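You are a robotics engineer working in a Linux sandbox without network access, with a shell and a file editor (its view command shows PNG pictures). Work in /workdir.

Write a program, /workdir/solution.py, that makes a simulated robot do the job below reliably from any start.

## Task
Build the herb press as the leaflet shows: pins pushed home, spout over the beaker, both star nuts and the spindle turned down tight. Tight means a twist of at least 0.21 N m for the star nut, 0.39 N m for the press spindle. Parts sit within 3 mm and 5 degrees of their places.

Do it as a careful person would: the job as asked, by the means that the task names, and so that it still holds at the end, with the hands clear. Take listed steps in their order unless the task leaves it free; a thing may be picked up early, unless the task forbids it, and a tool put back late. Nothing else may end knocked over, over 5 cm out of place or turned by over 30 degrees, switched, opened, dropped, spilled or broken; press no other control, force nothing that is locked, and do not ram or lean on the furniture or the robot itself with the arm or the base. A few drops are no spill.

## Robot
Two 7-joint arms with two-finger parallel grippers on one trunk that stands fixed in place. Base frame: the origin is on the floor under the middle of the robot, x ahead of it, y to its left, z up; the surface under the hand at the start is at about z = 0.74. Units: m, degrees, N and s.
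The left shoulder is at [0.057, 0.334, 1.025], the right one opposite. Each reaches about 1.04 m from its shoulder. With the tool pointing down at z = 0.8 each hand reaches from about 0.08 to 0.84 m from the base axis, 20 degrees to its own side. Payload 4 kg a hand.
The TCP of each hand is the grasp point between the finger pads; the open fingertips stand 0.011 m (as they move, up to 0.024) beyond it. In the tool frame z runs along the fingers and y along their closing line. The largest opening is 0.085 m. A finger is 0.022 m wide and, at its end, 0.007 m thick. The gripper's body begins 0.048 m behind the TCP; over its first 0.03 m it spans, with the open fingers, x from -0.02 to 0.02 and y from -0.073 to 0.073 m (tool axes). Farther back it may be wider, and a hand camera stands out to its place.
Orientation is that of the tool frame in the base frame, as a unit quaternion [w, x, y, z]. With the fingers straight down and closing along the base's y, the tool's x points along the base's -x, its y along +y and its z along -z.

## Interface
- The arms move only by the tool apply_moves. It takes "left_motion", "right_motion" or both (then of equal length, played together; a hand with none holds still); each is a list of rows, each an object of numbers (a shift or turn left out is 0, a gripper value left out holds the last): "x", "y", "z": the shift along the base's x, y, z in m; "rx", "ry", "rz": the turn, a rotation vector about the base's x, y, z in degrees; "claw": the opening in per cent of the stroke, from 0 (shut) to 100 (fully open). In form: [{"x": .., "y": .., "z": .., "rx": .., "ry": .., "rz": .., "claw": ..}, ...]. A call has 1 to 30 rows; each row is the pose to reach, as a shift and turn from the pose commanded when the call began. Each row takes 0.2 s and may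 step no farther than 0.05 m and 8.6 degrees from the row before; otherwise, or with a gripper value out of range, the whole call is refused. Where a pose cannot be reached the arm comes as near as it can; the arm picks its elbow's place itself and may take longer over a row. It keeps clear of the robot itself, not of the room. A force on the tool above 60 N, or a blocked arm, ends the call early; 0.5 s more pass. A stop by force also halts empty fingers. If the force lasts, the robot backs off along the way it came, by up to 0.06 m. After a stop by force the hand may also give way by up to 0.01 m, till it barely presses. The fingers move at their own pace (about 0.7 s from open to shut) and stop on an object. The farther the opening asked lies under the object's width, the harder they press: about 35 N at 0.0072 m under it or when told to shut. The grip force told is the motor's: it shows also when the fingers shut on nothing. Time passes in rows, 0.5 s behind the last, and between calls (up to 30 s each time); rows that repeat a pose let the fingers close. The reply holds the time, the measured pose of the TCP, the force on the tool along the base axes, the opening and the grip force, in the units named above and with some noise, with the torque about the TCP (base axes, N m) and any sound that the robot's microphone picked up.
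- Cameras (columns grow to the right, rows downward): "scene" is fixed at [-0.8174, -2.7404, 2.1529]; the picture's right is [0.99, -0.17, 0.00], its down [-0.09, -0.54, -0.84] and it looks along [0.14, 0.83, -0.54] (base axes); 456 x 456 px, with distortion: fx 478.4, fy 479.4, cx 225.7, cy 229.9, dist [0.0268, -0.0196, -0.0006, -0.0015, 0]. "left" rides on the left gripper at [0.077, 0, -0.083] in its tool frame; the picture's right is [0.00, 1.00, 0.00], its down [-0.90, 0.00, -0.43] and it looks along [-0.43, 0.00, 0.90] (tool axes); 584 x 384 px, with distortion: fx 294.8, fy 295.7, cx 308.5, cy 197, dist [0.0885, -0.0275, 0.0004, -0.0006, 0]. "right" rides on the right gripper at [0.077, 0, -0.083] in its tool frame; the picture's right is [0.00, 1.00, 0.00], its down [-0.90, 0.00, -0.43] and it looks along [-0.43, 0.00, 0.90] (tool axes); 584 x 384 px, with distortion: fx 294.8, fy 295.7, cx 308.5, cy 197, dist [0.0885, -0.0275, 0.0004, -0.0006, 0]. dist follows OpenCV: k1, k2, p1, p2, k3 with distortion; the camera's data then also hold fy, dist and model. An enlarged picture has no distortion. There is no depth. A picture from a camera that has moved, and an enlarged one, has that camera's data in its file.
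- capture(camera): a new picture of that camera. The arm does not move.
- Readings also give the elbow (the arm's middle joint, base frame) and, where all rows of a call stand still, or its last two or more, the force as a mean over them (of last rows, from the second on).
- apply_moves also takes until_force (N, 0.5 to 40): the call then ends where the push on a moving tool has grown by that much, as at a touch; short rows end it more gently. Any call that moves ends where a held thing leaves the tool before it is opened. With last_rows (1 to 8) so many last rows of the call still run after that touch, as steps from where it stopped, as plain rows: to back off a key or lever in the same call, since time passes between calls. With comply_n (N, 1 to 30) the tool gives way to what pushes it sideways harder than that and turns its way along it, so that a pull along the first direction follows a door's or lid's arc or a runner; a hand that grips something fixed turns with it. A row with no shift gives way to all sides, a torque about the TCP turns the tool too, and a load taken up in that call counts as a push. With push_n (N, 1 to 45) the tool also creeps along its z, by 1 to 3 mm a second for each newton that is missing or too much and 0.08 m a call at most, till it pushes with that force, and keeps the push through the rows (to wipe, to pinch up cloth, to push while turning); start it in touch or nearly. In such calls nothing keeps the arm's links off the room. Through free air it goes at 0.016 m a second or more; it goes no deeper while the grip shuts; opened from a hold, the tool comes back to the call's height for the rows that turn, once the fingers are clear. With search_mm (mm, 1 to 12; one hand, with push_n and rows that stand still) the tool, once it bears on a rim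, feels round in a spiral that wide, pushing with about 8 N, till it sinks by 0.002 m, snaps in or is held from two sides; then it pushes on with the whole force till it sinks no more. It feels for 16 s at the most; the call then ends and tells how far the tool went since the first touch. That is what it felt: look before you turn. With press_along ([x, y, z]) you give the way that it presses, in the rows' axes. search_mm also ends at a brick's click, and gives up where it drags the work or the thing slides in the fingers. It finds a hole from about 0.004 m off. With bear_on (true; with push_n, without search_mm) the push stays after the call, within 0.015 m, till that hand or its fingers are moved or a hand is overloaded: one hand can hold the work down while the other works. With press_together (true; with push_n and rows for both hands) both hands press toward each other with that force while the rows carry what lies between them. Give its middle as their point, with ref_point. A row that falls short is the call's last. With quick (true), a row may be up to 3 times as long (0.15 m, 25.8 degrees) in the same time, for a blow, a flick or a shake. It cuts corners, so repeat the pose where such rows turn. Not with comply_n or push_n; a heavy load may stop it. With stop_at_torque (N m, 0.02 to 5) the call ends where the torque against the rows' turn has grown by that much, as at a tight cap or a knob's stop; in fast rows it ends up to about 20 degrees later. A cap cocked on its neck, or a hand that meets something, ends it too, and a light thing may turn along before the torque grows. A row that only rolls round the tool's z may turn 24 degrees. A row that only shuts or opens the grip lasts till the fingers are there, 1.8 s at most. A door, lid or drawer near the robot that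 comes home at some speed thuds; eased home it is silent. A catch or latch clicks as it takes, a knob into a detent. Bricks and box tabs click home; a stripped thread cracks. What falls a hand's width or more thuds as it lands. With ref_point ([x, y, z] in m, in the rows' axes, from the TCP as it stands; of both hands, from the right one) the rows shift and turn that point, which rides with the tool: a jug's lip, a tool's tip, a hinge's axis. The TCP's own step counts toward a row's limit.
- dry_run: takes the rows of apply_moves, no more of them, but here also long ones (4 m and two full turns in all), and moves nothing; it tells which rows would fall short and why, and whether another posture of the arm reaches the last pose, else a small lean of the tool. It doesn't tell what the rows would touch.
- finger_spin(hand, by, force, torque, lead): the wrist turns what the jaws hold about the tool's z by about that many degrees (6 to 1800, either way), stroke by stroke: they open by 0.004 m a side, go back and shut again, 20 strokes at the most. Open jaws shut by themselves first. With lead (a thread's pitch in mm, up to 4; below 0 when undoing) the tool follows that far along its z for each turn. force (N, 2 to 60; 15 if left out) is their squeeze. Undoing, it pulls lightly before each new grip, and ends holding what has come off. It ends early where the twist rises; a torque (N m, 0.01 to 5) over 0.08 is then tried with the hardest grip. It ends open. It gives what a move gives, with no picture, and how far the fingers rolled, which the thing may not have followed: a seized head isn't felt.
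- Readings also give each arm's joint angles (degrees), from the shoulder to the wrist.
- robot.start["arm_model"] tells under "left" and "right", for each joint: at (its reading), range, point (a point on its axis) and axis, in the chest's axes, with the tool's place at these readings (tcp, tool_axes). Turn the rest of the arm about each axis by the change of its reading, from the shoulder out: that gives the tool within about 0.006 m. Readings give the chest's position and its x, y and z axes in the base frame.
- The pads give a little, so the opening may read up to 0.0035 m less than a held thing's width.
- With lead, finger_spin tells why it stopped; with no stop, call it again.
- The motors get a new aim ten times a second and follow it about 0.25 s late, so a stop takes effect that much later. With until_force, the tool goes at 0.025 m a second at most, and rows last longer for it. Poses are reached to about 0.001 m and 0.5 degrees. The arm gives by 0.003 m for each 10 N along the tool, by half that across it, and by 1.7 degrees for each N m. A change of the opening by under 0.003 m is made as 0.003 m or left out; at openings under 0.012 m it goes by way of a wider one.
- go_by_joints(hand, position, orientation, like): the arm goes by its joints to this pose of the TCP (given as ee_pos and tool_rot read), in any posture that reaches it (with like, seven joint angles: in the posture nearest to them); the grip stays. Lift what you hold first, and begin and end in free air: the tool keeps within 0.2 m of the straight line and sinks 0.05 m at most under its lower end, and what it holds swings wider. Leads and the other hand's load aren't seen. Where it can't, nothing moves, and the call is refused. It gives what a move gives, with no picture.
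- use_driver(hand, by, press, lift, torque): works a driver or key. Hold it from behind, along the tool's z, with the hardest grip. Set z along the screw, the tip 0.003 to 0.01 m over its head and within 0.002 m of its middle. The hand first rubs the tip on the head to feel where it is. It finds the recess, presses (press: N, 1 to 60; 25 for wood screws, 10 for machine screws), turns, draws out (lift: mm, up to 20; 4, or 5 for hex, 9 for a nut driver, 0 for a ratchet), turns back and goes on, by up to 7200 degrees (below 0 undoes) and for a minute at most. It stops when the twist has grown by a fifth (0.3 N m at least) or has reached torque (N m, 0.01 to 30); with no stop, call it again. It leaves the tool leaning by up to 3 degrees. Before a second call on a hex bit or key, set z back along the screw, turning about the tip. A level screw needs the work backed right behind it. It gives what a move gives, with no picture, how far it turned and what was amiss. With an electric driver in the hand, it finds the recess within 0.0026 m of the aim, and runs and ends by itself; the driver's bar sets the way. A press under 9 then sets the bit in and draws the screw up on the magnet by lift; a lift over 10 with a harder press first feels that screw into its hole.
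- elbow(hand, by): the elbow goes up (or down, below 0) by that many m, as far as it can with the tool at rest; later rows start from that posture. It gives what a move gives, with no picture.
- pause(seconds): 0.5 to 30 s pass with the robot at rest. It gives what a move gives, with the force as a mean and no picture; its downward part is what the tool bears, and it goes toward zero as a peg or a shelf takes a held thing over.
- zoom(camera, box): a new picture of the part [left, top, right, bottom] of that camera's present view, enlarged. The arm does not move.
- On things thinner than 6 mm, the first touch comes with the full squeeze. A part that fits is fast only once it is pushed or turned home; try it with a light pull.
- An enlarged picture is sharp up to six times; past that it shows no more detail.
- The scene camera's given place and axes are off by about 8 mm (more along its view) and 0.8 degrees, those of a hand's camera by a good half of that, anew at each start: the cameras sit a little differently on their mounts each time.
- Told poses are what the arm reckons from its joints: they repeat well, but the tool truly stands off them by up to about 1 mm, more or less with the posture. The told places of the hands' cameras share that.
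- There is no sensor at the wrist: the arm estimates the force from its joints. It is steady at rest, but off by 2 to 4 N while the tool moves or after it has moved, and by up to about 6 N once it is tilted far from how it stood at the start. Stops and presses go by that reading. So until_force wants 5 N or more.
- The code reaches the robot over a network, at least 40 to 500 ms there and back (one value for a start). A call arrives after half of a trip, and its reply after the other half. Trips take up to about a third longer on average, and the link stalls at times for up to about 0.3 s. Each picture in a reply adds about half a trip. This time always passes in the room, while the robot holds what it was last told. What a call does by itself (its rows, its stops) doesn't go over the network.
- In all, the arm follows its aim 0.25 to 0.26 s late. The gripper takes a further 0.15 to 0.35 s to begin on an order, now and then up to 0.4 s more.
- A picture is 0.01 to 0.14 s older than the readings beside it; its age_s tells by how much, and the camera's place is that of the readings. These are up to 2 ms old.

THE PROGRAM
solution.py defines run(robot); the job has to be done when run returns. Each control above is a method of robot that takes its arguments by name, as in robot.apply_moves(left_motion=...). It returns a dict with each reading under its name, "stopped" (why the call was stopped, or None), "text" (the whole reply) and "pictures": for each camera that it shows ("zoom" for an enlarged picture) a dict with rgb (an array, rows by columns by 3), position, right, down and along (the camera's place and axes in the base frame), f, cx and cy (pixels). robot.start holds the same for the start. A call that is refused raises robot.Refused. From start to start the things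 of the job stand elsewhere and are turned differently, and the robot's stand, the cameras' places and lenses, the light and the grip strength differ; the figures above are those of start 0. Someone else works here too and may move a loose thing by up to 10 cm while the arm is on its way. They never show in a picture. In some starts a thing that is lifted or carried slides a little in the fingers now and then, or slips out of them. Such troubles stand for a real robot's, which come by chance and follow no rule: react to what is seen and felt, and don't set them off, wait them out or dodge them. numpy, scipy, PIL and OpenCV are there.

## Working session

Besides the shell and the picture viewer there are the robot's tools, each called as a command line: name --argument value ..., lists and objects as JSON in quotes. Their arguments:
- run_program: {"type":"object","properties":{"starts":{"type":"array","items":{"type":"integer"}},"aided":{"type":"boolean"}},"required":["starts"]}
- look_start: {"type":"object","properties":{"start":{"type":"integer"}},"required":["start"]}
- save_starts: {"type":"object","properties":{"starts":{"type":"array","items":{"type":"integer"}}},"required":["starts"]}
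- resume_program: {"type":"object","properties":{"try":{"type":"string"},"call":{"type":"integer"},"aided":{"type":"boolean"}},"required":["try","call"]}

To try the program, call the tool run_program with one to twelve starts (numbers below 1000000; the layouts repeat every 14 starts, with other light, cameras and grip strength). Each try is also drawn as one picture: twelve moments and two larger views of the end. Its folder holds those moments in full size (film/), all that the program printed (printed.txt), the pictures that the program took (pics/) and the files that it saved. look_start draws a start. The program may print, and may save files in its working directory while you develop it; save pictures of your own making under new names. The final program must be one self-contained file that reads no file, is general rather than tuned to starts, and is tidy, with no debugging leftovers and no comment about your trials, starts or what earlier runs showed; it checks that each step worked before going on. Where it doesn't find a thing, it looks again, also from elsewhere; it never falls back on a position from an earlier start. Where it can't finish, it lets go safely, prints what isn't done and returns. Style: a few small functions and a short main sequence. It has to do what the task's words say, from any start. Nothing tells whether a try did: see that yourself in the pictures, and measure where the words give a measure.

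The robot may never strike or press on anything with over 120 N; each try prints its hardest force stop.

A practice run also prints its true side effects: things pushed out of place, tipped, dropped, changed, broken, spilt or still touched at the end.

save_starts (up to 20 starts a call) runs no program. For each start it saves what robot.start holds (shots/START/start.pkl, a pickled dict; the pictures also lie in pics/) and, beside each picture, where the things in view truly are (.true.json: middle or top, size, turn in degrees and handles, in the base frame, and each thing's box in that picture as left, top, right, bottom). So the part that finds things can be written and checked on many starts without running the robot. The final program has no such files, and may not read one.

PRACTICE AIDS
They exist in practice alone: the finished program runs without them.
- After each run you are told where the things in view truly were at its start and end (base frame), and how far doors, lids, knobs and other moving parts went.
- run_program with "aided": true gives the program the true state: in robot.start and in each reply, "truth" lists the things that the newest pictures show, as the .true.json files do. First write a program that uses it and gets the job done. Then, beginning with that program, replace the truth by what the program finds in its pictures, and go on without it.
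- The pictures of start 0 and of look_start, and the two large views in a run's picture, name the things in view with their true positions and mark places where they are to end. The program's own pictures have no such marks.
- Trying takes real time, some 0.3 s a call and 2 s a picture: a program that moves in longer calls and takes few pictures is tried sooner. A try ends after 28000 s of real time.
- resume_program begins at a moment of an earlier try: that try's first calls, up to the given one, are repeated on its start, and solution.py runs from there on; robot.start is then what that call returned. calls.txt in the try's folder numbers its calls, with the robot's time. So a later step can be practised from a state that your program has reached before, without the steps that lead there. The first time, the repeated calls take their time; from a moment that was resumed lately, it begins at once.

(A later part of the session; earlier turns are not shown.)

```bash
cd /workdir && cat src/a_geom.py src/b_solid.py src/c_parts.py
```

```text
from bisect import insort
from collections import Counter, namedtuple
from contextlib import suppress
from functools import lru_cache
from itertools import islice, product

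import cv2
import numpy as np
from numpy.linalg import inv as inverse
from scipy import ndimage
from scipy.spatial.transform import Rotation

TABLE = 0.74
UP = np.array([0.0, 0.0, 1.0])


def frame(pos=(0, 0, 0), turn=(0, 0, 0)):
    """A pose as a 4 x 4 matrix, from a place and a rotation vector in degrees."""
    pose = np.eye(4)
    pose[:3, :3] = cv2.Rodrigues(np.radians(np.asarray(turn, float)))[0]
    pose[:3, 3] = pos
    return pose


def yawed(yaw, pos=(0, 0, 0)):
    return frame(pos, (0, 0, yaw))


def along_z(mm):
    return frame((0, 0, mm / 1000))


def apply(pose, points):
    return np.asarray(points) @ pose[:3, :3].T + pose[:3, 3]


def turn_of(pose):
    return Rotation.from_matrix(pose[:3, :3]).as_rotvec(degrees=True)


def bearing_of(vectors):
    return np.degrees(np.arctan2(vectors[..., 1], vectors[..., 0]))


def yaw_of(pose):
    return bearing_of(pose[:3, 0])


def tilt_of(pose):
    return np.degrees(np.arccos(np.clip(pose[..., 2, 2], -1, 1)))


def wrap(angle, period=360):
    return (angle + period / 2) % period - period / 2


def dot(vectors, others):
    return (vectors * others).sum(axis=-1)


def unit(vectors):
    return vectors / np.maximum(np.linalg.norm(vectors, axis=-1, keepdims=True), 1e-12)


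DOWN = frame(turn=(0, 180, 0))


def tool_pose(state):
    """The pose for a state: x, y, z, the lean as a turn about x and y, and the yaw."""
    return frame(state[:3], (state[3], state[4], 0)) @ yawed(state[5]) @ DOWN


def tool_state(pose, near_yaw=0.0):
    axis = np.cross(-UP, pose[:3, 2])
    lean = unit(axis) * np.degrees(np.arctan2(np.linalg.norm(axis), -pose[2, 2]))
    yaw = yaw_of(frame(turn=-lean) @ pose @ DOWN)
    return np.r_[pose[:3, 3], lean[:2], near_yaw + wrap(yaw - near_yaw)]


class Solid:
    """A box, or a cylinder along its own z. Sizes are in mm. A flat one is only a mark to be seen."""

    def __init__(self, size, at, turn=(0, 0, 0), bore=0, lobes=0, rims=(-1, 1), clear=False):
        self.round = len(size) == 2
        self.half = np.array([size[0], size[-2], size[-1]]) / 2000
        self.pose = frame(np.array(at) / 1000, turn)
        self.back = inverse(self.pose)
        self.bore, self.lobes, self.rims, self.clear = bore / 2000, lobes / 1000, rims, clear
        self.mark, self.extent = size[-1] == 0, np.abs(self.pose[:3, :3]) @ self.half

    def distance(self, points):
        p = apply(self.back, points)
        gaps = np.abs(p) - self.half
        if self.round:
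            radius = np.hypot(p[:, 0], p[:, 1])
            wall = np.maximum(radius - self.half[0], self.bore - radius if self.bore else -1)
            gaps = np.c_[wall, gaps[:, 2]]
        return np.linalg.norm(np.maximum(gaps, 0), axis=1) + np.minimum(gaps.max(axis=1), 0)

    def hides(self, eye, points):
        """Which of the points it screens from the eye; a camera's own housing does not count."""
        start = apply(self.back, eye)
        way = apply(self.back, points) - start
        way[np.abs(way) < 1e-9] = 1e-9
        half = self.half - [self.lobes * 2, self.lobes * 2, 0] - 0.0003
        ends = np.array([(-half - start) / way, (half - start) / way])
        enter = np.maximum(ends.min(axis=0).max(axis=1), 0.03 / np.linalg.norm(way, axis=1))
        leave = np.minimum(ends.max(axis=0).min(axis=1), 1)
        if not self.round:
            return enter < leave
        flat = (way[:, :2] ** 2).sum(axis=1)
        middle = -way[:, :2] @ start[:2] / flat
        miss = start[:2] @ start[:2] - middle ** 2 * flat
        outer, inner = (np.sqrt(np.maximum(r ** 2 - miss, 0) / flat) for r in (half[0], self.bore + 0.0003))
        enter, leave = np.maximum(enter, middle - outer), np.minimum(leave, middle + outer)
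        through_bore = (self.bore > 0) & (enter >= middle - inner) & (leave <= middle + inner)
        return (enter < leave) & ~through_bore

    def edges(self, eye, step):
        """Points on its edges and its outline as seen from the eye, with their directions; fewer along a slender box."""
        curves = []
        radius, _, height = self.half
        if self.round:
            angle = np.linspace(0, 2 * np.pi, max(16, int(2 * np.pi * radius / step)) + 1)
            outer = radius - self.lobes * (1 - np.cos(6 * angle))
            rims = [(outer, height), (self.bore, height)] if 1 in self.rims else []
            rims += [(outer, -height)] if -1 in self.rims and height else []
            curves += [np.c_[r * np.cos(angle), r * np.sin(angle), 0 * angle + z] for r, z in rims if np.any(r)]
            x, y, _ = apply(self.back, eye)
            if np.hypot(x, y) > 1.5 * radius and height and not self.lobes:
                for a in np.arctan2(y, x) + np.array([-1, 1]) * np.arccos(radius / np.hypot(x, y)):
                    ends = [[radius * np.cos(a), radius * np.sin(a), z] for z in (-height, height)]
                    curves.append(np.linspace(*ends, int(2 * height / step) + 3))
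        elif self.rims:
            corners = {(x, y, z) for x in (-1, 1) for y in (-1, 1) for z in ((0,) if self.mark else (-1, 1))}
            for corner in sorted(corners):
                for axis in np.flatnonzero(np.array(corner) < 0):
                    start = corner * self.half
                    end = np.where(np.arange(3) == axis, -start, start)
                    length = 2 * min(self.half[axis], 2 * np.median(self.half))
                    curves.append(np.linspace(start, end, int(length / step) + 3))
        points = np.vstack([(c[1:] + c[:-1]) / 2 for c in curves] + [np.zeros((0, 3))])
        ways = np.vstack([unit(np.diff(c, axis=0)) for c in curves] + [np.zeros((0, 3))])
        return apply(self.pose, points), ways @ self.pose[:3, :3].T

    @lru_cache(None)
    def skin(self, step):
        """Points all over its surface."""
        axes = [np.linspace(-h, h, int(np.ceil(2 * h / step)) + 1) for h in self.half]
        grid = np.stack(np.meshgrid(*axes), axis=-1).reshape(-1, 3)
        grid = grid[np.isclose(np.abs(grid), self.half).any(axis=1)]
        if self.round:
            radius = np.maximum(np.hypot(grid[:, 0], grid[:, 1]), 1e-9)
            wanted = np.maximum(np.abs(grid[:, :2]).max(axis=1), self.bore)
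            grid[:, :2] *= (wanted / radius)[:, None]
        return apply(self.pose, grid)


class Thing:
    """A rigid thing made of solids, at a pose."""

    def __init__(self, kind, pose, solids=None):
        self.kind, self.pose, self.solids = kind, pose, solids or SHAPES[kind]
        self.body = [s for s in self.solids if not s.mark]
        corners = np.array([s.pose[:3, 3] + sign * s.extent for s in self.body for sign in SIDES])
        self.middle, self.radius = (corners.min(axis=0) + corners.max(axis=0)) / 2, np.linalg.norm(np.ptp(corners, axis=0)) / 2

    @property
    def place(self):
        return self.pose[:3, 3]

    @property
    def centre(self):
        return apply(self.pose, self.middle)

    def distance(self, points, limit=0.02):
        """The least distance from the points to it, up to a limit."""
        points = points[np.square(points - self.centre) @ np.ones(3) < (self.radius + limit) ** 2]
        points, gaps = (points - self.place) @ self.pose[:3, :3], [limit]
        for solid in self.body if len(points) else ():
            x, y, z = (np.abs(points - solid.pose[:3, 3]) < solid.extent + limit).T
            if len(near := points[x & y & z]):
                gaps.append(solid.distance(near).min())
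        return min(gaps)

    def skin(self, step=0.004):
        return apply(self.pose, np.vstack([solid.skin(step) for solid in self.body]))

    def overlaps(self, others):
        points = np.vstack([self.skin(), apply(self.pose, self.body[0].pose[:3, 3])])
        return min([points[:, 2].min() - TABLE] + [other.distance(points) for other in others]) < -0.0035

    def hides(self, eye, points):
        back = inverse(self.pose)
        eye, points = apply(back, eye), apply(back, points)
        return np.any([s.hides(eye, points) & (not s.clear) for s in self.body], axis=0)

    def edges(self, eye, step, others=()):
        """Its edge points that the eye can see and their directions, in its own frame."""
        points, ways = [], []
        for solid in self.solids:
            p, w = solid.edges(apply(inverse(self.pose), eye), step)
            keep = np.ones(len(p), bool)
            for other in self.body:
                if other is not solid and not solid.mark:
                    keep &= other.distance(p) > 0.0002
            points.append(p[keep])
            ways.append(w[keep])
        points, ways = np.vstack(points), np.vstack(ways)
        for thing in (self, *others):
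            seen = ~thing.hides(eye, apply(self.pose, points))
            points, ways = points[seen], ways[seen]
        return points, ways


ALONG_X, ALONG_Y = (0, 90, 0), (90, 0, 0)
SIDES = (1, -1)
SHAPES = {
    "base": [Solid((185, 210, 10), (-32.6, 0, 5)), Solid((59.8, 58), (0, 0, 39)),
             Solid((51.3, 0), (-90, 0, 14.3), bore=46.2)]
    + [solid for s in SIDES for solid in (Solid((33.3, 35.7, 40.3), (0, 80 * s, 30.15)),
                                          Solid((12.9, 20.9, 0), (0, 80 * s, 50.3)),
                                          Solid((8.8, 0), (-16.7, 80 * s, 35), ALONG_X))],
    "leaflet": [Solid((3, 420, 297), (-24, 0, 132.5), (0, 27, 0)), Solid((193, 420, 0), (0, 0, 2)),
                Solid((140, 410, 60), (15, 0, 30), rims=())],
    "rest": [Solid((80, 230, 40), (0, 0, 20)), Solid((17.7, 0), (0, -75, 40))],
    "cradle": [Solid((71, 100, 8), (0, 0, 4)), Solid((20, 100, 10.5), (25.5, 0, 13.25))],
    "pan": [Solid((119.2, 22.6), (0, 0, 22.7), bore=113.6), Solid((111, 11.8), (0, 0, 5.9), rims=()),
            Solid((108.5, 0), (0, 0, 13.4)), Solid((7.7, 32), (-74, 0, 14.3), ALONG_X, rims=())]
    + [Solid((5.2, 10, 4.8), apply(yawed(a), (41.4, 0, 14.5)), (0, 0, a)) for a in range(30, 360, 60)],
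    "basket": [Solid((75.6, 70), (0, 0, 35), bore=73), Solid((73, 54), (0, 0, 27), rims=())],
    "crossbar": [Solid((34, 200, 16), (0, 0, 8)), Solid((27.5, 0), (0, 0, 16), bore=17.3)]
    + [Solid((9.3, 0), (0, 80 * s, 16)) for s in SIDES],
    "upright": [Solid((12, 20, 154), (0, 0, 77)), Solid((8, 26), (0, 0, 167))]
    + [Solid((8.6, 0), (6 * s, 0, 25), ALONG_X) for s in SIDES],
    "spindle": [Solid((15.8, 67.2), (0, 0, 33.6)), Solid((25.8, 22), (0, 0, 78.2)),
                Solid((9, 87), (0, 0, 79.3), ALONG_Y, rims=())]
    + [Solid((15.6, 13), (0, 50 * s, 79.3), ALONG_Y, rims=()) for s in SIDES],
    "plate": [Solid((68.6, 5.5), (0, 0, 2.75)), Solid((24, 26), (0, 0, 18.5))],
    "pin": [Solid((17.9, 27), (0, 0, 13.7)), Solid((7.7, 39), (0, 0, -19.5))],
    "beaker": [Solid((42.9, 49), (0, 0, 26), bore=40, rims=(-1,), clear=True),
               Solid((46.3, 2), (0, 0, 51.4), bore=40, rims=(1,), clear=True)],
    "nut": [Solid((33, 12), (0, 0, 14), lobes=1.5), Solid((22, 8), (0, 0, 4)), Solid((8, 0), (0, 0, 20))],
}


def posed(mm, turn=(0, 0, 0)):
    return frame(np.array(mm) / 1000, turn)


def lying(middle, height, turn):
    """The pose of a thing on its side, with the point of its axis that lies so far along at this height."""
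    return posed((0, 0, height), turn) @ along_z(-middle)


# The ways in which things rest, if not only on their foot, and the places that the holders have for them.
STANDING = np.eye(4)
LIES = {"spindle": [lying(79.3, 14.4, (0, -85, 0)), STANDING],
        "upright": [lying(90, 6, ALONG_X), yawed(90) @ lying(90, 10, ALONG_Y), STANDING],
        "crossbar": [yawed(90)],
        "pin": [lying(0, 9, (0, 86, 0))],
        "beaker": [STANDING, lying(25, 21.5, ALONG_X)],
        "basket": [STANDING, lying(35, 37.8, ALONG_X)]}
# What has fallen may rest on something else: at these heights (mm) and slopes (degrees).
PERCHES = [(0, 0), (10, 0), (40, 0), (0, 10), (0, -10), (0, 22), (0, -22)]
SLOTS = {"upright": ("rest", [posed((0, y, 8)) for y in (30, 85, -30, -85)]),
         "pin": ("cradle", [posed((-2, 28 * s, 17.3), (0, -90, 0)) for s in SIDES])}

# Things that look the same however they are turned, and the turns worth trying for those that nearly do.
TURNED = ("beaker", "basket", "plate", "pin")
SPINS = {"pan": range(0, 360, 10), "nut": (0, 20, -20), "spindle": (6, -6)}

# A grip: its point and width, and how far the fingertips go beyond the point (mm); the directions of the closing
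# line round an axis and the tool's leans from that axis (degrees); the opening to ask for (mm); a cost; and the turn
# that takes the part's own axis to that axis.
Grip = namedtuple("Grip", "point width depth bearings leans squeeze cost turn",
                  defaults=[(0, 12, 25, 35, 45), 0, 0, (0, 0, 0)])
ROUND, STEEP = range(0, 180, 15), (45, 55, 65, 90, 110)
GRIPS = {
    "upright": [Grip((0, 0, 130), 12, 16, [90]), Grip((0, 0, 130), 20, 16, [0]),
                Grip((0, 0, 169), 8, 10, ROUND, cost=3), Grip((6, 0, 100), 20, 7.5, [0, 180], STEEP, cost=6),
                Grip((10, 0, 100), 12, 12, [90, 270], STEEP, cost=6)],
    "pin": [Grip((0, 0, 19), 18, 4, ROUND, (90, 80, 75, 70, 65))],
    "beaker": [Grip((0, 0, 33), 42.8, 13, ROUND, squeeze=38.5), Grip((0, 0, 28), 42.8, 9, ROUND, STEEP, 38.5, 6)],
    "pan": [Grip((0, 58, 27), 4, 9, range(0, 360, 15))],
    "basket": [Grip((0, 0, 56), 75.6, 11, ROUND, squeeze=72), Grip((0, 0, 42), 75.6, 7, ROUND, STEEP, 72, 6)],
    "plate": [Grip((0, 0, 20), 24, 11, ROUND)],
    "crossbar": [Grip((off, 0, 9), 34, 6.5, [90, 270], cost=off / 10) for off in (0, 30, 60)],
    "nut": [Grip((0, 0, 14), 28.8, 10, [30, 90, 150])],
    "spindle": [Grip((0, 0, 39), 16, 4.5, ROUND, (35, 45, 55, 85, 100, 115)), Grip((0, 0, 79), 25.8, 10, [90])]
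    + [Grip((50 * s, 79.3, 0), 15.6, 6, [90], cost=6, turn=ALONG_X) for s in SIDES],
}

# A step of the leaflet: the part, its seat on the base, the turns about the seat's axis that it may have, the height
# over the seat from which it goes in (mm), the earlier steps whose parts carry it, and the length of its thread (mm).
Step = namedtuple("Step", "kind seat spins entry hosts thread", defaults=[(), 0])
ANY = tuple(range(0, 360, 15))
STEPS = [Step("upright", posed((0, 80, 10)), (0, 180), 46), Step("upright", posed((0, -80, 10)), (0, 180), 46),
         Step("pin", posed((-16.65, 80, 35), (0, -90, 0)), ANY, 45),
         Step("pin", posed((-16.65, -80, 35), (0, -90, 0)), ANY, 45),
         Step("beaker", posed((-90, 0, 10)), ANY, 11), Step("pan", along_z(60), (0,), 16),
         Step("basket", along_z(72), ANY, 14, [5]), Step("plate", along_z(126), ANY, 22, [6]),
         Step("crossbar", along_z(164), (0, 180), 32, [0, 1]),
         Step("nut", posed((0, 80, 187)), ANY, 9, [0], 7), Step("nut", posed((0, -80, 187)), ANY, 9, [1], 7),
         Step("spindle", along_z(170.3), ANY, 16, [8], 12)]
NEEDED = Counter(["base", "leaflet", "rest", "cradle"] + [step.kind for step in STEPS])

# How a threaded part is turned: the thread's pitch, the height at which the fingers meet the part and how far they go
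# beyond, their opening on the way back and on the stroke, and their lift between strokes (mm); the tool's yaw on the
# part, the period of that, the stroke and its idle first part (degrees); the twist to stop at and to end with (N m).
Drive = namedtuple("Drive", "pitch height depth opening squeeze lift phase period stroke slack stop twist")
DRIVES = {"nut": Drive(1.25, 14, 6, 42, 0, 0, 30, 60, 120, 0, 0.4, 0.45),
          "spindle": Drive(2, 79, 13, 50, 50, 38, 60, 180, 207, 27, 0.5, 0.75)}


def fingertip(opening):
    """How far the fingertips stand beyond the TCP at this opening, both in mm."""
    return np.sqrt(57.1 ** 2 - (opening / 2 - 5.7) ** 2) - 33.1


@lru_cache(None)
def gripper(opening):
    """The solids of a hand in the tool frame, the eight of the fingers first."""
    half, tip = opening / 2, fingertip(opening)
    paired = [(-11, 11, half, half + 7, tip - 37.5, tip), (-11, 11, half + 7, half + 13, tip - 37.5, tip - 6),
              (-19.5, 19.5, half - 2, half + 19, tip - 60, tip - 38), (-14, 14, half + 19, half + 33, tip - 60, tip - 45),
              (-19.5, 19.5, half - 2, 52 + half / 2, -50, tip - 58), (-20, 20, 0, 62 + half / 4, -90, -47)]
    spans = [(x0, x1, s * y0, s * y1, z0, z1) for x0, x1, y0, y1, z0, z1 in paired for s in SIDES]
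    spans += [(64, 97, -15, 15, -116, -84), (37, 70, -15, 15, -125, -95), (-54, -30, -18, 18, -120, -83),
              (34, 79, -47, 47, -166, -134)]
    boxes = [Solid(np.abs(np.diff(span)[::2]), np.reshape(span, (3, 2)).mean(axis=1)) for span in spans]
    return boxes + [Solid((78, 270), (0, 0, -225))]
```

```bash
cd /workdir && cat src/d_vision.py src/e_arm.py src/f_find.py
```

```text
class Picture:
    """An undistorted picture with its camera's pose and the hands that screen its view."""

    def __init__(self, data, arm, screens):
        self.rgb, self.f, self.centre = data["rgb"], data["f"], np.array([data["cx"], data["cy"]])
        self.arm, self.tool, self.pose, self.screens = arm, arm.pose, arm.pose @ arm.mount, screens
        lab = cv2.cvtColor(self.rgb.astype(np.float32) / 255, cv2.COLOR_RGB2Lab) * np.float32([1, 1.5, 1.5])
        self.lab = cv2.GaussianBlur(lab, (0, 0), 0.8)

    @property
    def eye(self):
        return self.pose[:3, 3]

    def project(self, points):
        p = apply(inverse(self.pose), points)
        return self.centre + self.f * p[..., :2] / np.maximum(p[..., 2:], 1e-3)

    def scale(self, point):
        """Pixels per metre at that point."""
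        return self.f / max(apply(inverse(self.pose), point)[2], 0.02)

    def shows(self, pixels, margin=3):
        return np.all((pixels >= margin) & (pixels < np.array(self.rgb.shape[1::-1]) - margin), axis=-1)

    def open_view(self):
        """A mask at a quarter of its size: 1 where no hand is in the way."""
        rows, columns = np.mgrid[:self.rgb.shape[0]:4, :self.rgb.shape[1]:4]
        rays = np.c_[(np.c_[columns.ravel(), rows.ravel()] - self.centre) / self.f, np.ones(rows.size)]
        hidden = np.any([hand.hides(self.eye, apply(self.pose, rays)) for hand in self.screens], axis=0)
        return cv2.erode(np.float32(~hidden.reshape(rows.shape)), np.ones((3, 3)))


def sample(image, pixels, border=cv2.BORDER_REPLICATE):
    return cv2.remap(image, pixels.astype(np.float32), None, cv2.INTER_LINEAR, borderMode=border)


class Outline:
    """The edge points of a thing that a picture should show, and the edges found near them."""

    def __init__(self, thing, picture, others=()):
        self.thing, self.picture, self.scale = thing, picture, picture.scale(thing.place)
        step = max(4 / self.scale, 0.001)
        points, ways = thing.edges(picture.eye, step, [*others, *picture.screens])
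        pixels = picture.project(apply(thing.pose, points))
        along = picture.project(apply(thing.pose, points + ways * step)) - pixels
        keep = picture.shows(pixels) & (np.linalg.norm(along, axis=1) > 1.2)
        self.points, self.along = points[keep], unit(along[keep])
        self.normals = self.along[:, ::-1] * [1, -1]

    def pixels(self):
        return self.picture.project(apply(self.thing.pose, self.points))

    def match(self, reach):
        """Take for each point the nearest strong edge within about that distance."""
        self.range = max(reach * self.scale, 1.5)
        offsets = np.arange(-np.ceil(2 * self.range) - 1, np.ceil(2 * self.range) + 1.1, 0.5)
        across = self.pixels()[:, None] + offsets[:, None] * self.normals[:, None]
        colours = np.mean([sample(self.picture.lab, across + k * self.along[:, None]) for k in (-1.5, 0, 1.5)], axis=0)
        slope = np.linalg.norm(colours[:, 2:] - colours[:, :-2], axis=2)
        before, here, after, offsets = slope[:, :-2], slope[:, 1:-1], slope[:, 2:], offsets[2:-2]
        worth = np.sqrt(here) * (here >= before) * (here > after) * np.exp(-0.5 * (offsets / self.range) ** 2)
        best = np.arange(len(worth)), worth.argmax(axis=1)
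        shift = offsets[best[1]] + (before - after)[best] / np.minimum(4 * (before + after - 2 * here)[best], -1e-6)
        self.weight = np.clip((here[best] - 0.6) / 2, 0, 1) * (worth[best] > 0)
        self.found = self.pixels() + (shift * (self.weight > 0))[:, None] * self.normals

    def misses(self):
        return ((self.found - self.pixels()) * self.normals).sum(axis=1)

    def hits(self):
        return self.weight * np.exp(-(self.misses() / (1.4 * self.range)) ** 2)

    def equations(self, plays):
        """The normal equations for the misses over the six motions of each play."""
        places = apply(self.thing.pose, self.points)
        local = apply(inverse(self.picture.pose), places)
        pull = np.c_[self.normals, -(self.normals * local[:, :2]).sum(axis=1) / local[:, 2]]
        pull = (pull * self.picture.f / local[:, 2:]) @ self.picture.pose[:3, :3].T
        change = np.hstack([p.lever(self.thing, places, pull) - p.lever(self.picture, places, pull) for p in plays])
        weighted = change.T * self.weight / (1 + (self.misses() / self.range) ** 2) ** 2 / self.range ** 2
        return weighted @ change, weighted @ self.misses()


class Play:
    """How far some things or pictures may shift (mm) and turn (degrees) as one, in these axes or each in its own."""

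    def __init__(self, members, spread, axes=None):
        self.spread = np.array(spread) / [1000, 1000, 1000, 1, 1, 1]
        self.axes = {member: member.pose if axes is None else axes for member in members}

    def lever(self, member, places, pull):
        if member not in self.axes:
            return np.zeros((len(places), 6))
        axes = self.axes[member]
        return np.c_[pull @ axes[:3, :3], np.radians(np.cross(places - axes[:3, 3], pull) @ axes[:3, :3])] * self.spread

    def move(self, amounts):
        for member, axes in self.axes.items():
            member.pose = axes @ frame(*np.split(amounts * self.spread, 2)) @ inverse(axes) @ member.pose


def descend(things, pictures, plays, others, reaches):
    """Use the plays to bring the things onto edges within their reaches. Returns their outlines."""
    starts = {member: member.pose for play in plays for member in play.axes}
    moved = np.zeros(6 * len(plays))
    for shares in ((1, 0.7, 0.5), (0.3, 0.15, 0)):
        outlines = [Outline(t, p, [o for o in (*things, *others) if o is not t]) for t in things for p in pictures]
        outlines = [outline for outline in outlines if len(outline.points)]
        for share in np.repeat(shares, 2):
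            normal, aim = np.eye(len(moved)), -moved
            for outline in outlines:
                outline.match(share * reaches[things.index(outline.thing)])
                matrix, vector = outline.equations(plays)
                normal, aim = normal + matrix, aim + vector
            moved = moved + np.linalg.solve(normal, aim)
            restore(starts)
            for play, amounts in zip(plays, moved.reshape(-1, 6)):
                play.move(amounts)
    return outlines


def restore(poses):
    for member, pose in poses.items():
        member.pose = pose


def fit(things, pictures, plays, others, *tries):
    """Keep the best of several descents. Returns for each thing the share of its outline that is seen."""
    starts, results = {member: member.pose for play in plays for member in play.axes}, []
    for reaches in tries:
        restore(starts)
        outlines = descend(things, pictures, plays, others, reaches)
        hits = [np.hstack([[]] + [o.hits() for o in outlines if o.thing is thing]) for thing in things]
        shares = [each.sum() / max(len(each), 20) for each in hits]
        results.append((np.sqrt([len(each) for each in hits]) @ shares, shares, {m: m.pose for m in starts}))
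    _, shares, poses = max(results, key=lambda result: result[0])
    restore(poses)
    return shares


UPPER_ARM, FOREARM, HAND = 0.421, 0.3144, 0.3095


class Failed(Exception):
    """Something did not work; the message says what."""


def between(start, goal, step, turn=8):
    """States on the straight way to the goal, no more than a step and a turn apart."""
    way = goal - start
    count = max(1, np.linalg.norm(way[:3]) / step, (np.linalg.norm(way[3:5]) + abs(way[5])) / turn)
    return list(np.linspace(start, goal, int(np.ceil(count)) + 1)[1:])


class Arm:
    """An arm with its hand and camera. Its state is the pose commanded, its pose the one measured."""

    def __init__(self, robot, name, side):
        self.robot, self.name, self.side = robot, name, side
        self.shoulder, self.middle = np.array([0.06, 0.33 * side, 1.025]), 0.0
        self.camera = camera = robot.start["pictures"][name]
        self.load = self.grasp = self.held = self.origin = None
        self.tried = []
        self.note(robot.start)
        self.state = tool_state(self.pose, side * (180 - self.joints[4] - self.joints[6]))
        lens = np.c_[camera["right"], camera["down"], camera["along"]]
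        self.mount = inverse(self.pose) @ frame(camera["position"], turn_of(lens))

    def note(self, reply):
        w, x, y, z = reply[self.name + "_tool_rot"]
        self.pose = frame(reply[self.name + "_ee_pos"], Rotation.from_quat([x, y, z, w]).as_rotvec(degrees=True))
        self.opening, self.joints = reply[self.name + "_gripper_width"] * 1000, reply[self.name + "_joint angles"]
        self.force, self.moment = np.array(reply[self.name + "_force"]), np.array(reply[self.name + "_moment"])
        self.hand = Thing("hand", self.pose, gripper(round(self.opening)))
        if self.load:
            self.load.pose = self.pose @ inverse(self.grasp)

    def posture(self, poses):
        """For tool poses: the seven joint angles with the elbow up and a little out, and the place of the elbow."""
        reach = poses[..., :3, 3] - HAND * poses[..., :3, 2] - self.shoulder
        length, outward = np.linalg.norm(reach, axis=-1, keepdims=True), unit(np.cross(UP, reach))
        along = np.clip((length ** 2 + UPPER_ARM ** 2 - FOREARM ** 2) / (2 * length), -UPPER_ARM, UPPER_ARM)
        swing = np.radians(np.interp(length, (0.3, 0.5), (45, 25)))
        aside = np.cos(swing) * np.cross(unit(reach), outward) + np.sin(swing) * self.side * outward
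        elbow = along * unit(reach) + np.sqrt(UPPER_ARM ** 2 - along ** 2) * aside
        links = unit(np.array([0 * reach + UP, elbow, reach - elbow, poses[..., :3, 2]]))
        hinges = np.array([0 * reach + [0, 1, 0], *unit(np.cross(links[:-1], links[1:])), -poses[..., :3, 1]])
        joints = np.zeros((7, *reach.shape[:-1]))
        joints[::2] = self.side * np.arctan2(dot(np.cross(hinges[:-1], hinges[1:]), links), dot(hinges[:-1], hinges[1:]))
        joints[1::2] = np.arccos(np.clip(dot(links[:-1], links[1:]), -1, 1))
        joints[0] *= -1
        return np.degrees(joints), self.shoulder + elbow

    def strain(self, poses, slack=0):
        """How hard tool poses are for the arm; infinite where they are out of reach."""
        (_, _, _, fold, twist, bend, roll), elbow = self.posture(poses)
        across = self.side * (self.middle - poses[..., 1, 3] + 0.15 * poses[..., 1, 2])
        excess = np.array([(fold - 110) / 34, (70 - fold) / 47, (np.abs(twist) - 60) / 55, (40 - bend) / 22, (bend - 90) / 18,
                           (np.abs(roll) - 110) / 55, (across - 0.05) / 0.1, (np.abs(elbow[..., 1]) - 0.54) / 0.06])
        return np.where(excess.max(axis=0) < 1 + slack, 2 * (np.maximum(excess, 0) ** 2).sum(axis=0), np.inf)

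    def state_for(self, pose):
        """The state of a pose, with the yaw that the wrist rolls to."""
        joints = self.posture(pose)[0]
        return tool_state(pose, bearing_of(pose[:3, 3] - self.shoulder) + self.side * (170 - joints[4] - joints[6]))

    def rows(self, states, **more):
        start = tool_pose(self.state)
        changes = [np.r_[s[:3] - self.state[:3], turn_of(tool_pose(s) @ inverse(start))] for s in states]
        return {self.name + "_motion": [dict(zip(("x", "y", "z", "rx", "ry", "rz"), c.tolist()), **more) for c in changes]}

    def go(self, *goals, step=0.04, turn=8, opening=None, **options):
        """Move straight through these states. Returns why the move was stopped, if it was."""
        states = [s for a, b in zip((self.state, *goals), goals) for s in between(a, b, step, turn)]
        claw = {} if opening is None else {"claw": float(np.clip(opening / 0.852, 0, 100))}
        for first in range(0, len(states), 20):
            batch = states[first:first + 20]
            reply = self.robot.apply_moves(**self.rows(batch, **claw), **options)
            self.note(reply)
            self.state = tool_state(self.pose, (self.state[5] + batch[-1][5]) / 2)
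            if self.load and self.opening < self.held - 2.5:
                kind, self.load = self.load.kind, None
                raise Failed(f"the {kind} has slipped out of the fingers")
            if "out of reach" in reply["text"]:
                raise Failed(f"the {self.name} arm does not reach")
            if reply["stopped"]:
                return reply["stopped"]
            if "push_n" not in options:
                self.state = batch[-1] + (self.state - batch[-1]) / 4
        return None

    def travel(self, *goals, **options):
        """Move through free air."""
        stopped = self.go(*goals, **options)
        if stopped and "left the tool" in stopped and not self.load:
            stopped = self.go(goals[-1], **options)
        if stopped:
            raise Failed(f"the {self.name} arm was stopped: {stopped}")

    def feel(self, pose, step=0.002, force=7):
        """Move slowly to a pose near by. Returns whether something was touched on the way."""
        return bool(self.go(tool_state(pose, self.state[5]), step=step, turn=4, until_force=force))

    def press(self, way, force, **options):
        self.go(*[self.state] * 8, push_n=force, press_along=way.tolist(), **options)

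    def grip(self, opening):
        self.go(*[self.state] * 4, opening=opening)

    def hold(self, part):
        self.load, self.origin, self.grasp, self.held = part, part.pose, inverse(part.pose) @ self.pose, self.opening

    def settle_elbow(self, most=360):
        """Bring the arm back to its posture with the tool where it is, unless a joint would have to go too far."""
        joints = self.posture(self.pose)[0]
        x, y, z, w = Rotation.from_matrix(tool_pose(self.state)[:3, :3]).as_quat().tolist()
        if 16 < np.abs(joints - self.joints).max() < most:
            with suppress(self.robot.Refused):
                self.note(self.robot.go_by_joints(hand=self.name, position=self.state[:3].tolist(),
                                                  orientation=[w, x, y, z], like=joints.tolist()))
                self.state = self.state_for(self.pose)

    def cruise(self, goal, opening=None):
        """Move through open air in stages, between which the elbow is kept in its place."""
        for state in between(self.state, goal, 0.3, 55):
            self.travel(state, step=0.03, opening=opening)
            self.settle_elbow(60)

    def look(self, point=None, span=None, screens=()):
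        """A picture that spans so many metres round the point, or the whole view."""
        self.note(self.robot.pause(seconds=0.5))
        size = np.array(self.camera["rgb"].shape[1::-1])
        low, high = np.zeros(2), size
        if point is not None:
            x, y, depth = apply(inverse(self.pose @ self.mount), point)
            scale = self.camera["f"] / max(depth, 0.02)
            half = size / 2 * np.clip(span * scale / size[1], 1 / 6, 1)
            middle = np.clip([self.camera["cx"] + x * scale, self.camera["cy"] + y * scale], half, size - half)
            low, high = middle - half, middle + half
        reply = self.robot.zoom(camera=self.name, box=[round(v) for v in (*low, *high)])
        return Picture(reply["pictures"]["zoom"], self, [self.hand, *screens])

    def facing(self, point, distance, roll, lean, bearing=None, aside=15):
        """The state from which the camera sees the point that many degrees off the tool's axis."""
        own = bearing_of(point - self.shoulder)
        bearing = np.radians(own if bearing is None else bearing)
        state = np.r_[0, 0, 0, lean * np.sin(bearing), -lean * np.cos(bearing), own + self.side * roll]
        sight = self.mount[:3, 3] + distance * frame(turn=(0, -aside, 0))[:3, 2]
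        return np.r_[point - apply(tool_pose(state), sight), state[3:]]


SEEN, SURE, NARROW = 0.42, 0.7, 0.0015


class Levels:
    """The edges of several pictures, laid on levels over a stretch of the table and sorted by their direction."""

    def __init__(self, pictures, cell, middle=(0.62, 0), half=(0.36, 0.64)):
        self.pictures, self.cell, self.maps = pictures, cell, {}
        axes = [np.arange(m - h, m + h, cell) for m, h in zip(middle, half)]
        self.grid = np.stack(np.meshgrid(*axes, indexing="ij"), axis=-1)
        self.views = [picture.open_view() for picture in pictures]

    def level(self, height):
        if height not in self.maps:
            points = np.dstack([self.grid, np.full(self.grid.shape[:2], TABLE + height)])
            total, seen = 0, 0.5
            for picture, view in zip(self.pictures, self.views):
                pixels = picture.project(points)
                image = cv2.GaussianBlur(sample(picture.lab, pixels), (0, 0), 0.7)
                dx, dy = np.gradient(image, axis=(0, 1))
                cosine, sine, energy = ((a * b).sum(axis=2) for a, b in ((dx + dy, dx - dy), (dx, 2 * dy), (dx, dx)))
                energy += (dy * dy).sum(axis=2)
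                shown = sample(view, pixels / 4, cv2.BORDER_CONSTANT)
                scale = shown / (energy + cv2.blur(energy, (7, 7)) + 2)
                total, seen = total + np.array([cosine, sine]) * scale, seen + shown
            doubled = np.arange(8) * np.pi / 4
            along = -np.tensordot(np.c_[np.cos(doubled), np.sin(doubled)].astype(np.float32), total / seen, 1)
            self.maps[height] = np.uint8(np.clip(along, 0, 1) * 255)
        return self.maps[height]

    def likely_poses(self, kind, lie, count=6):
        """The poses at which a thing that lies this way fits the edges best."""
        points, ways = Thing(kind, lie).edges(50 * UP, 0.002)
        points, ways = apply(lie, points), ways @ lie[:3, :3].T
        usable = np.flatnonzero((np.hypot(*ways.T[:2]) > 0.3) & (points[:, 2] < (0.23 if kind in GRIPS else 0.1)))
        chosen = usable[np.linspace(0, len(usable) - 1, 120).astype(int)]
        points, ways = points[chosen], ways[chosen]
        maps = [self.level(round(z / 0.004) * 0.004) for z in points[:, 2]]
        best, yaws = np.zeros(self.grid.shape[:2], np.uint16), np.zeros(self.grid.shape[:2])
        for yaw in np.arange(0, 360, np.degrees(1.5 * self.cell / np.hypot(*points.T[:2]).max())):
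            shifts = np.rint(apply(yawed(yaw), points)[:, :2] / self.cell).astype(int)
            sorts = np.rint((bearing_of(ways) + yaw) / 22.5).astype(int) % 8
            score = np.zeros_like(best)
            for level, sort, shift in zip(maps, sorts, shifts):
                score += np.roll(level[sort], -shift, (0, 1))
            yaws[score > best] = yaw
            best = np.maximum(best, score)
        peaks = np.argwhere(best == ndimage.maximum_filter(best, 9))
        peaks = sorted(map(tuple, peaks), key=best.__getitem__, reverse=True)[:count]
        return [yawed(yaws[peak], (*self.grid[peak], TABLE)) @ lie for peak in peaks]


class Scene:
    """The things on the table. Those that make up the press have their seats on the base."""

    def __init__(self):
        self.base = Thing("base", np.eye(4))
        self.things, self.seats, self.built = [self.base], {self.base: np.eye(4)}, []

    def of_kind(self, kind):
        return [thing for thing in self.things if thing.kind == kind]

    def without(self, *things):
        return [thing for thing in self.things if thing not in things]

    def candidates(self, kind, levels):
        """Poses at which such a thing may be, each with the things that it may not overlap there."""
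        holder, slots = SLOTS.get(kind, (None, ()))
        seats = [self.seat(step) for step in STEPS[len(self.built):][:1] if step.kind == kind]
        for pose in [thing.pose @ slot for thing in self.of_kind(holder) for slot in slots] + seats:
            yield pose, self.of_kind(kind)
        for (height, slope), lie in product(PERCHES if kind in GRIPS else PERCHES[:1], LIES.get(kind, [STANDING])):
            sloped = frame(turn=(0, slope, 0)) @ lie
            before, after = (Thing(kind, pose).skin()[:, 2].min() for pose in (lie, sloped))
            for pose in levels.likely_poses(kind, along_z(height + 1000 * (before - after)) @ sloped):
                yield pose, self.things

    def locate(self, thing, pictures, reach=0.004, spins=(0,)):
        """Slide a loose thing onto its edges, or tip it if that fits far better. Returns the share that is seen of it."""
        results, start, others = [], thing.pose, self.without(thing)
        for spin in spins:
            thing.pose = start @ yawed(spin)
            plays = [Play([thing], (0, 0, 0, 0, 0, 4 * (thing.kind not in TURNED))),
                     Play([thing], (3, 3, 0, 0, 0, 4 * (45 < tilt_of(start) < 135)), frame(thing.place))]
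            results.append((*fit([thing], pictures, plays, others, [NARROW], [reach]), thing.pose))
        share, thing.pose = best = max(results, key=lambda result: result[0])
        if share < SURE:
            [tipped] = fit([thing], pictures, [Play([thing], [4] * 6)], others, [reach], [2 * reach])
            share, thing.pose = (tipped, thing.pose) if tipped > share + 0.12 else best
        return share

    def find(self, kind, levels):
        """The best match for one more thing of this kind, or None."""
        most, best = SEEN, None
        for pose, others in self.candidates(kind, levels):
            thing = Thing(kind, pose)
            if not thing.overlaps(others):
                share = self.locate(thing, levels.pictures, 1.6 * levels.cell, SPINS.get(kind, [0]))
                if share > most and not thing.overlaps(others):
                    most, best = share, thing
            if most > SURE:
                break
        return best

    def search(self, pictures):
        """Keep the loose things that are still in their places, and find the others."""
        around = Levels(pictures, 0.002, self.base.place + [0.04, 0, 0])
        behind = Levels(pictures, 0.005, self.base.place + [0.38, 0, 0], (0.28, 0.5))
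        self.things = [thing for thing in self.things if thing in self.seats or self.locate(thing, pictures) > SURE]
        for kind in SHAPES:
            for _ in range(NEEDED[kind] - len(self.of_kind(kind))):
                self.things += filter(None, [self.find(kind, behind if kind == "leaflet" else around)])

    def fit_press(self, pictures, plays, loose=(), reach=0.003):
        """Fit the press, and any loose things with it. Returns for each the share of its outline that is seen."""
        level = yawed(yaw_of(self.base.pose), (*self.base.place[:2], TABLE))
        for thing, seat in self.seats.items():
            thing.pose = level @ seat
        things = [*self.seats, *loose]
        plays = [Play([thing], (0.5, 0.5, 0.3, 0.5, 0.5, 0.5)) for thing in self.built] + plays
        plays.append(Play(self.seats, (5, 5, 0, 0, 0, 2), self.base.pose))
        tries = [[first] * len(self.seats) + [reach] * len(loose) for first in (NARROW, reach)]
        return dict(zip(things, fit(things, pictures, plays, self.without(*things), *tries)))

    def seat(self, step):
        """The seat for a step, over the parts that carry it as they now stand."""
        seat = step.seat.copy()
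        hosts = [inverse(self.base.pose) @ self.built[index].pose for index in step.hosts if index < len(self.built)]
        tops = [apply(host, (0, 0, seat[2, 3] - host[2, 3]))[:2] for host in hosts]
        if tops:
            seat[:2, 3] = np.mean(tops, axis=0)
        if len(tops) == 2:
            seat = seat @ yawed(bearing_of(tops[0] - tops[1]) - 90)
        return self.base.pose @ seat

    def task(self, step):
        """The poses that the part of a step may take in its seat, and the height over them to which it is carried."""
        return np.array([self.seat(step) @ yawed(spin) for spin in step.spins]), step.entry + HOVER
```

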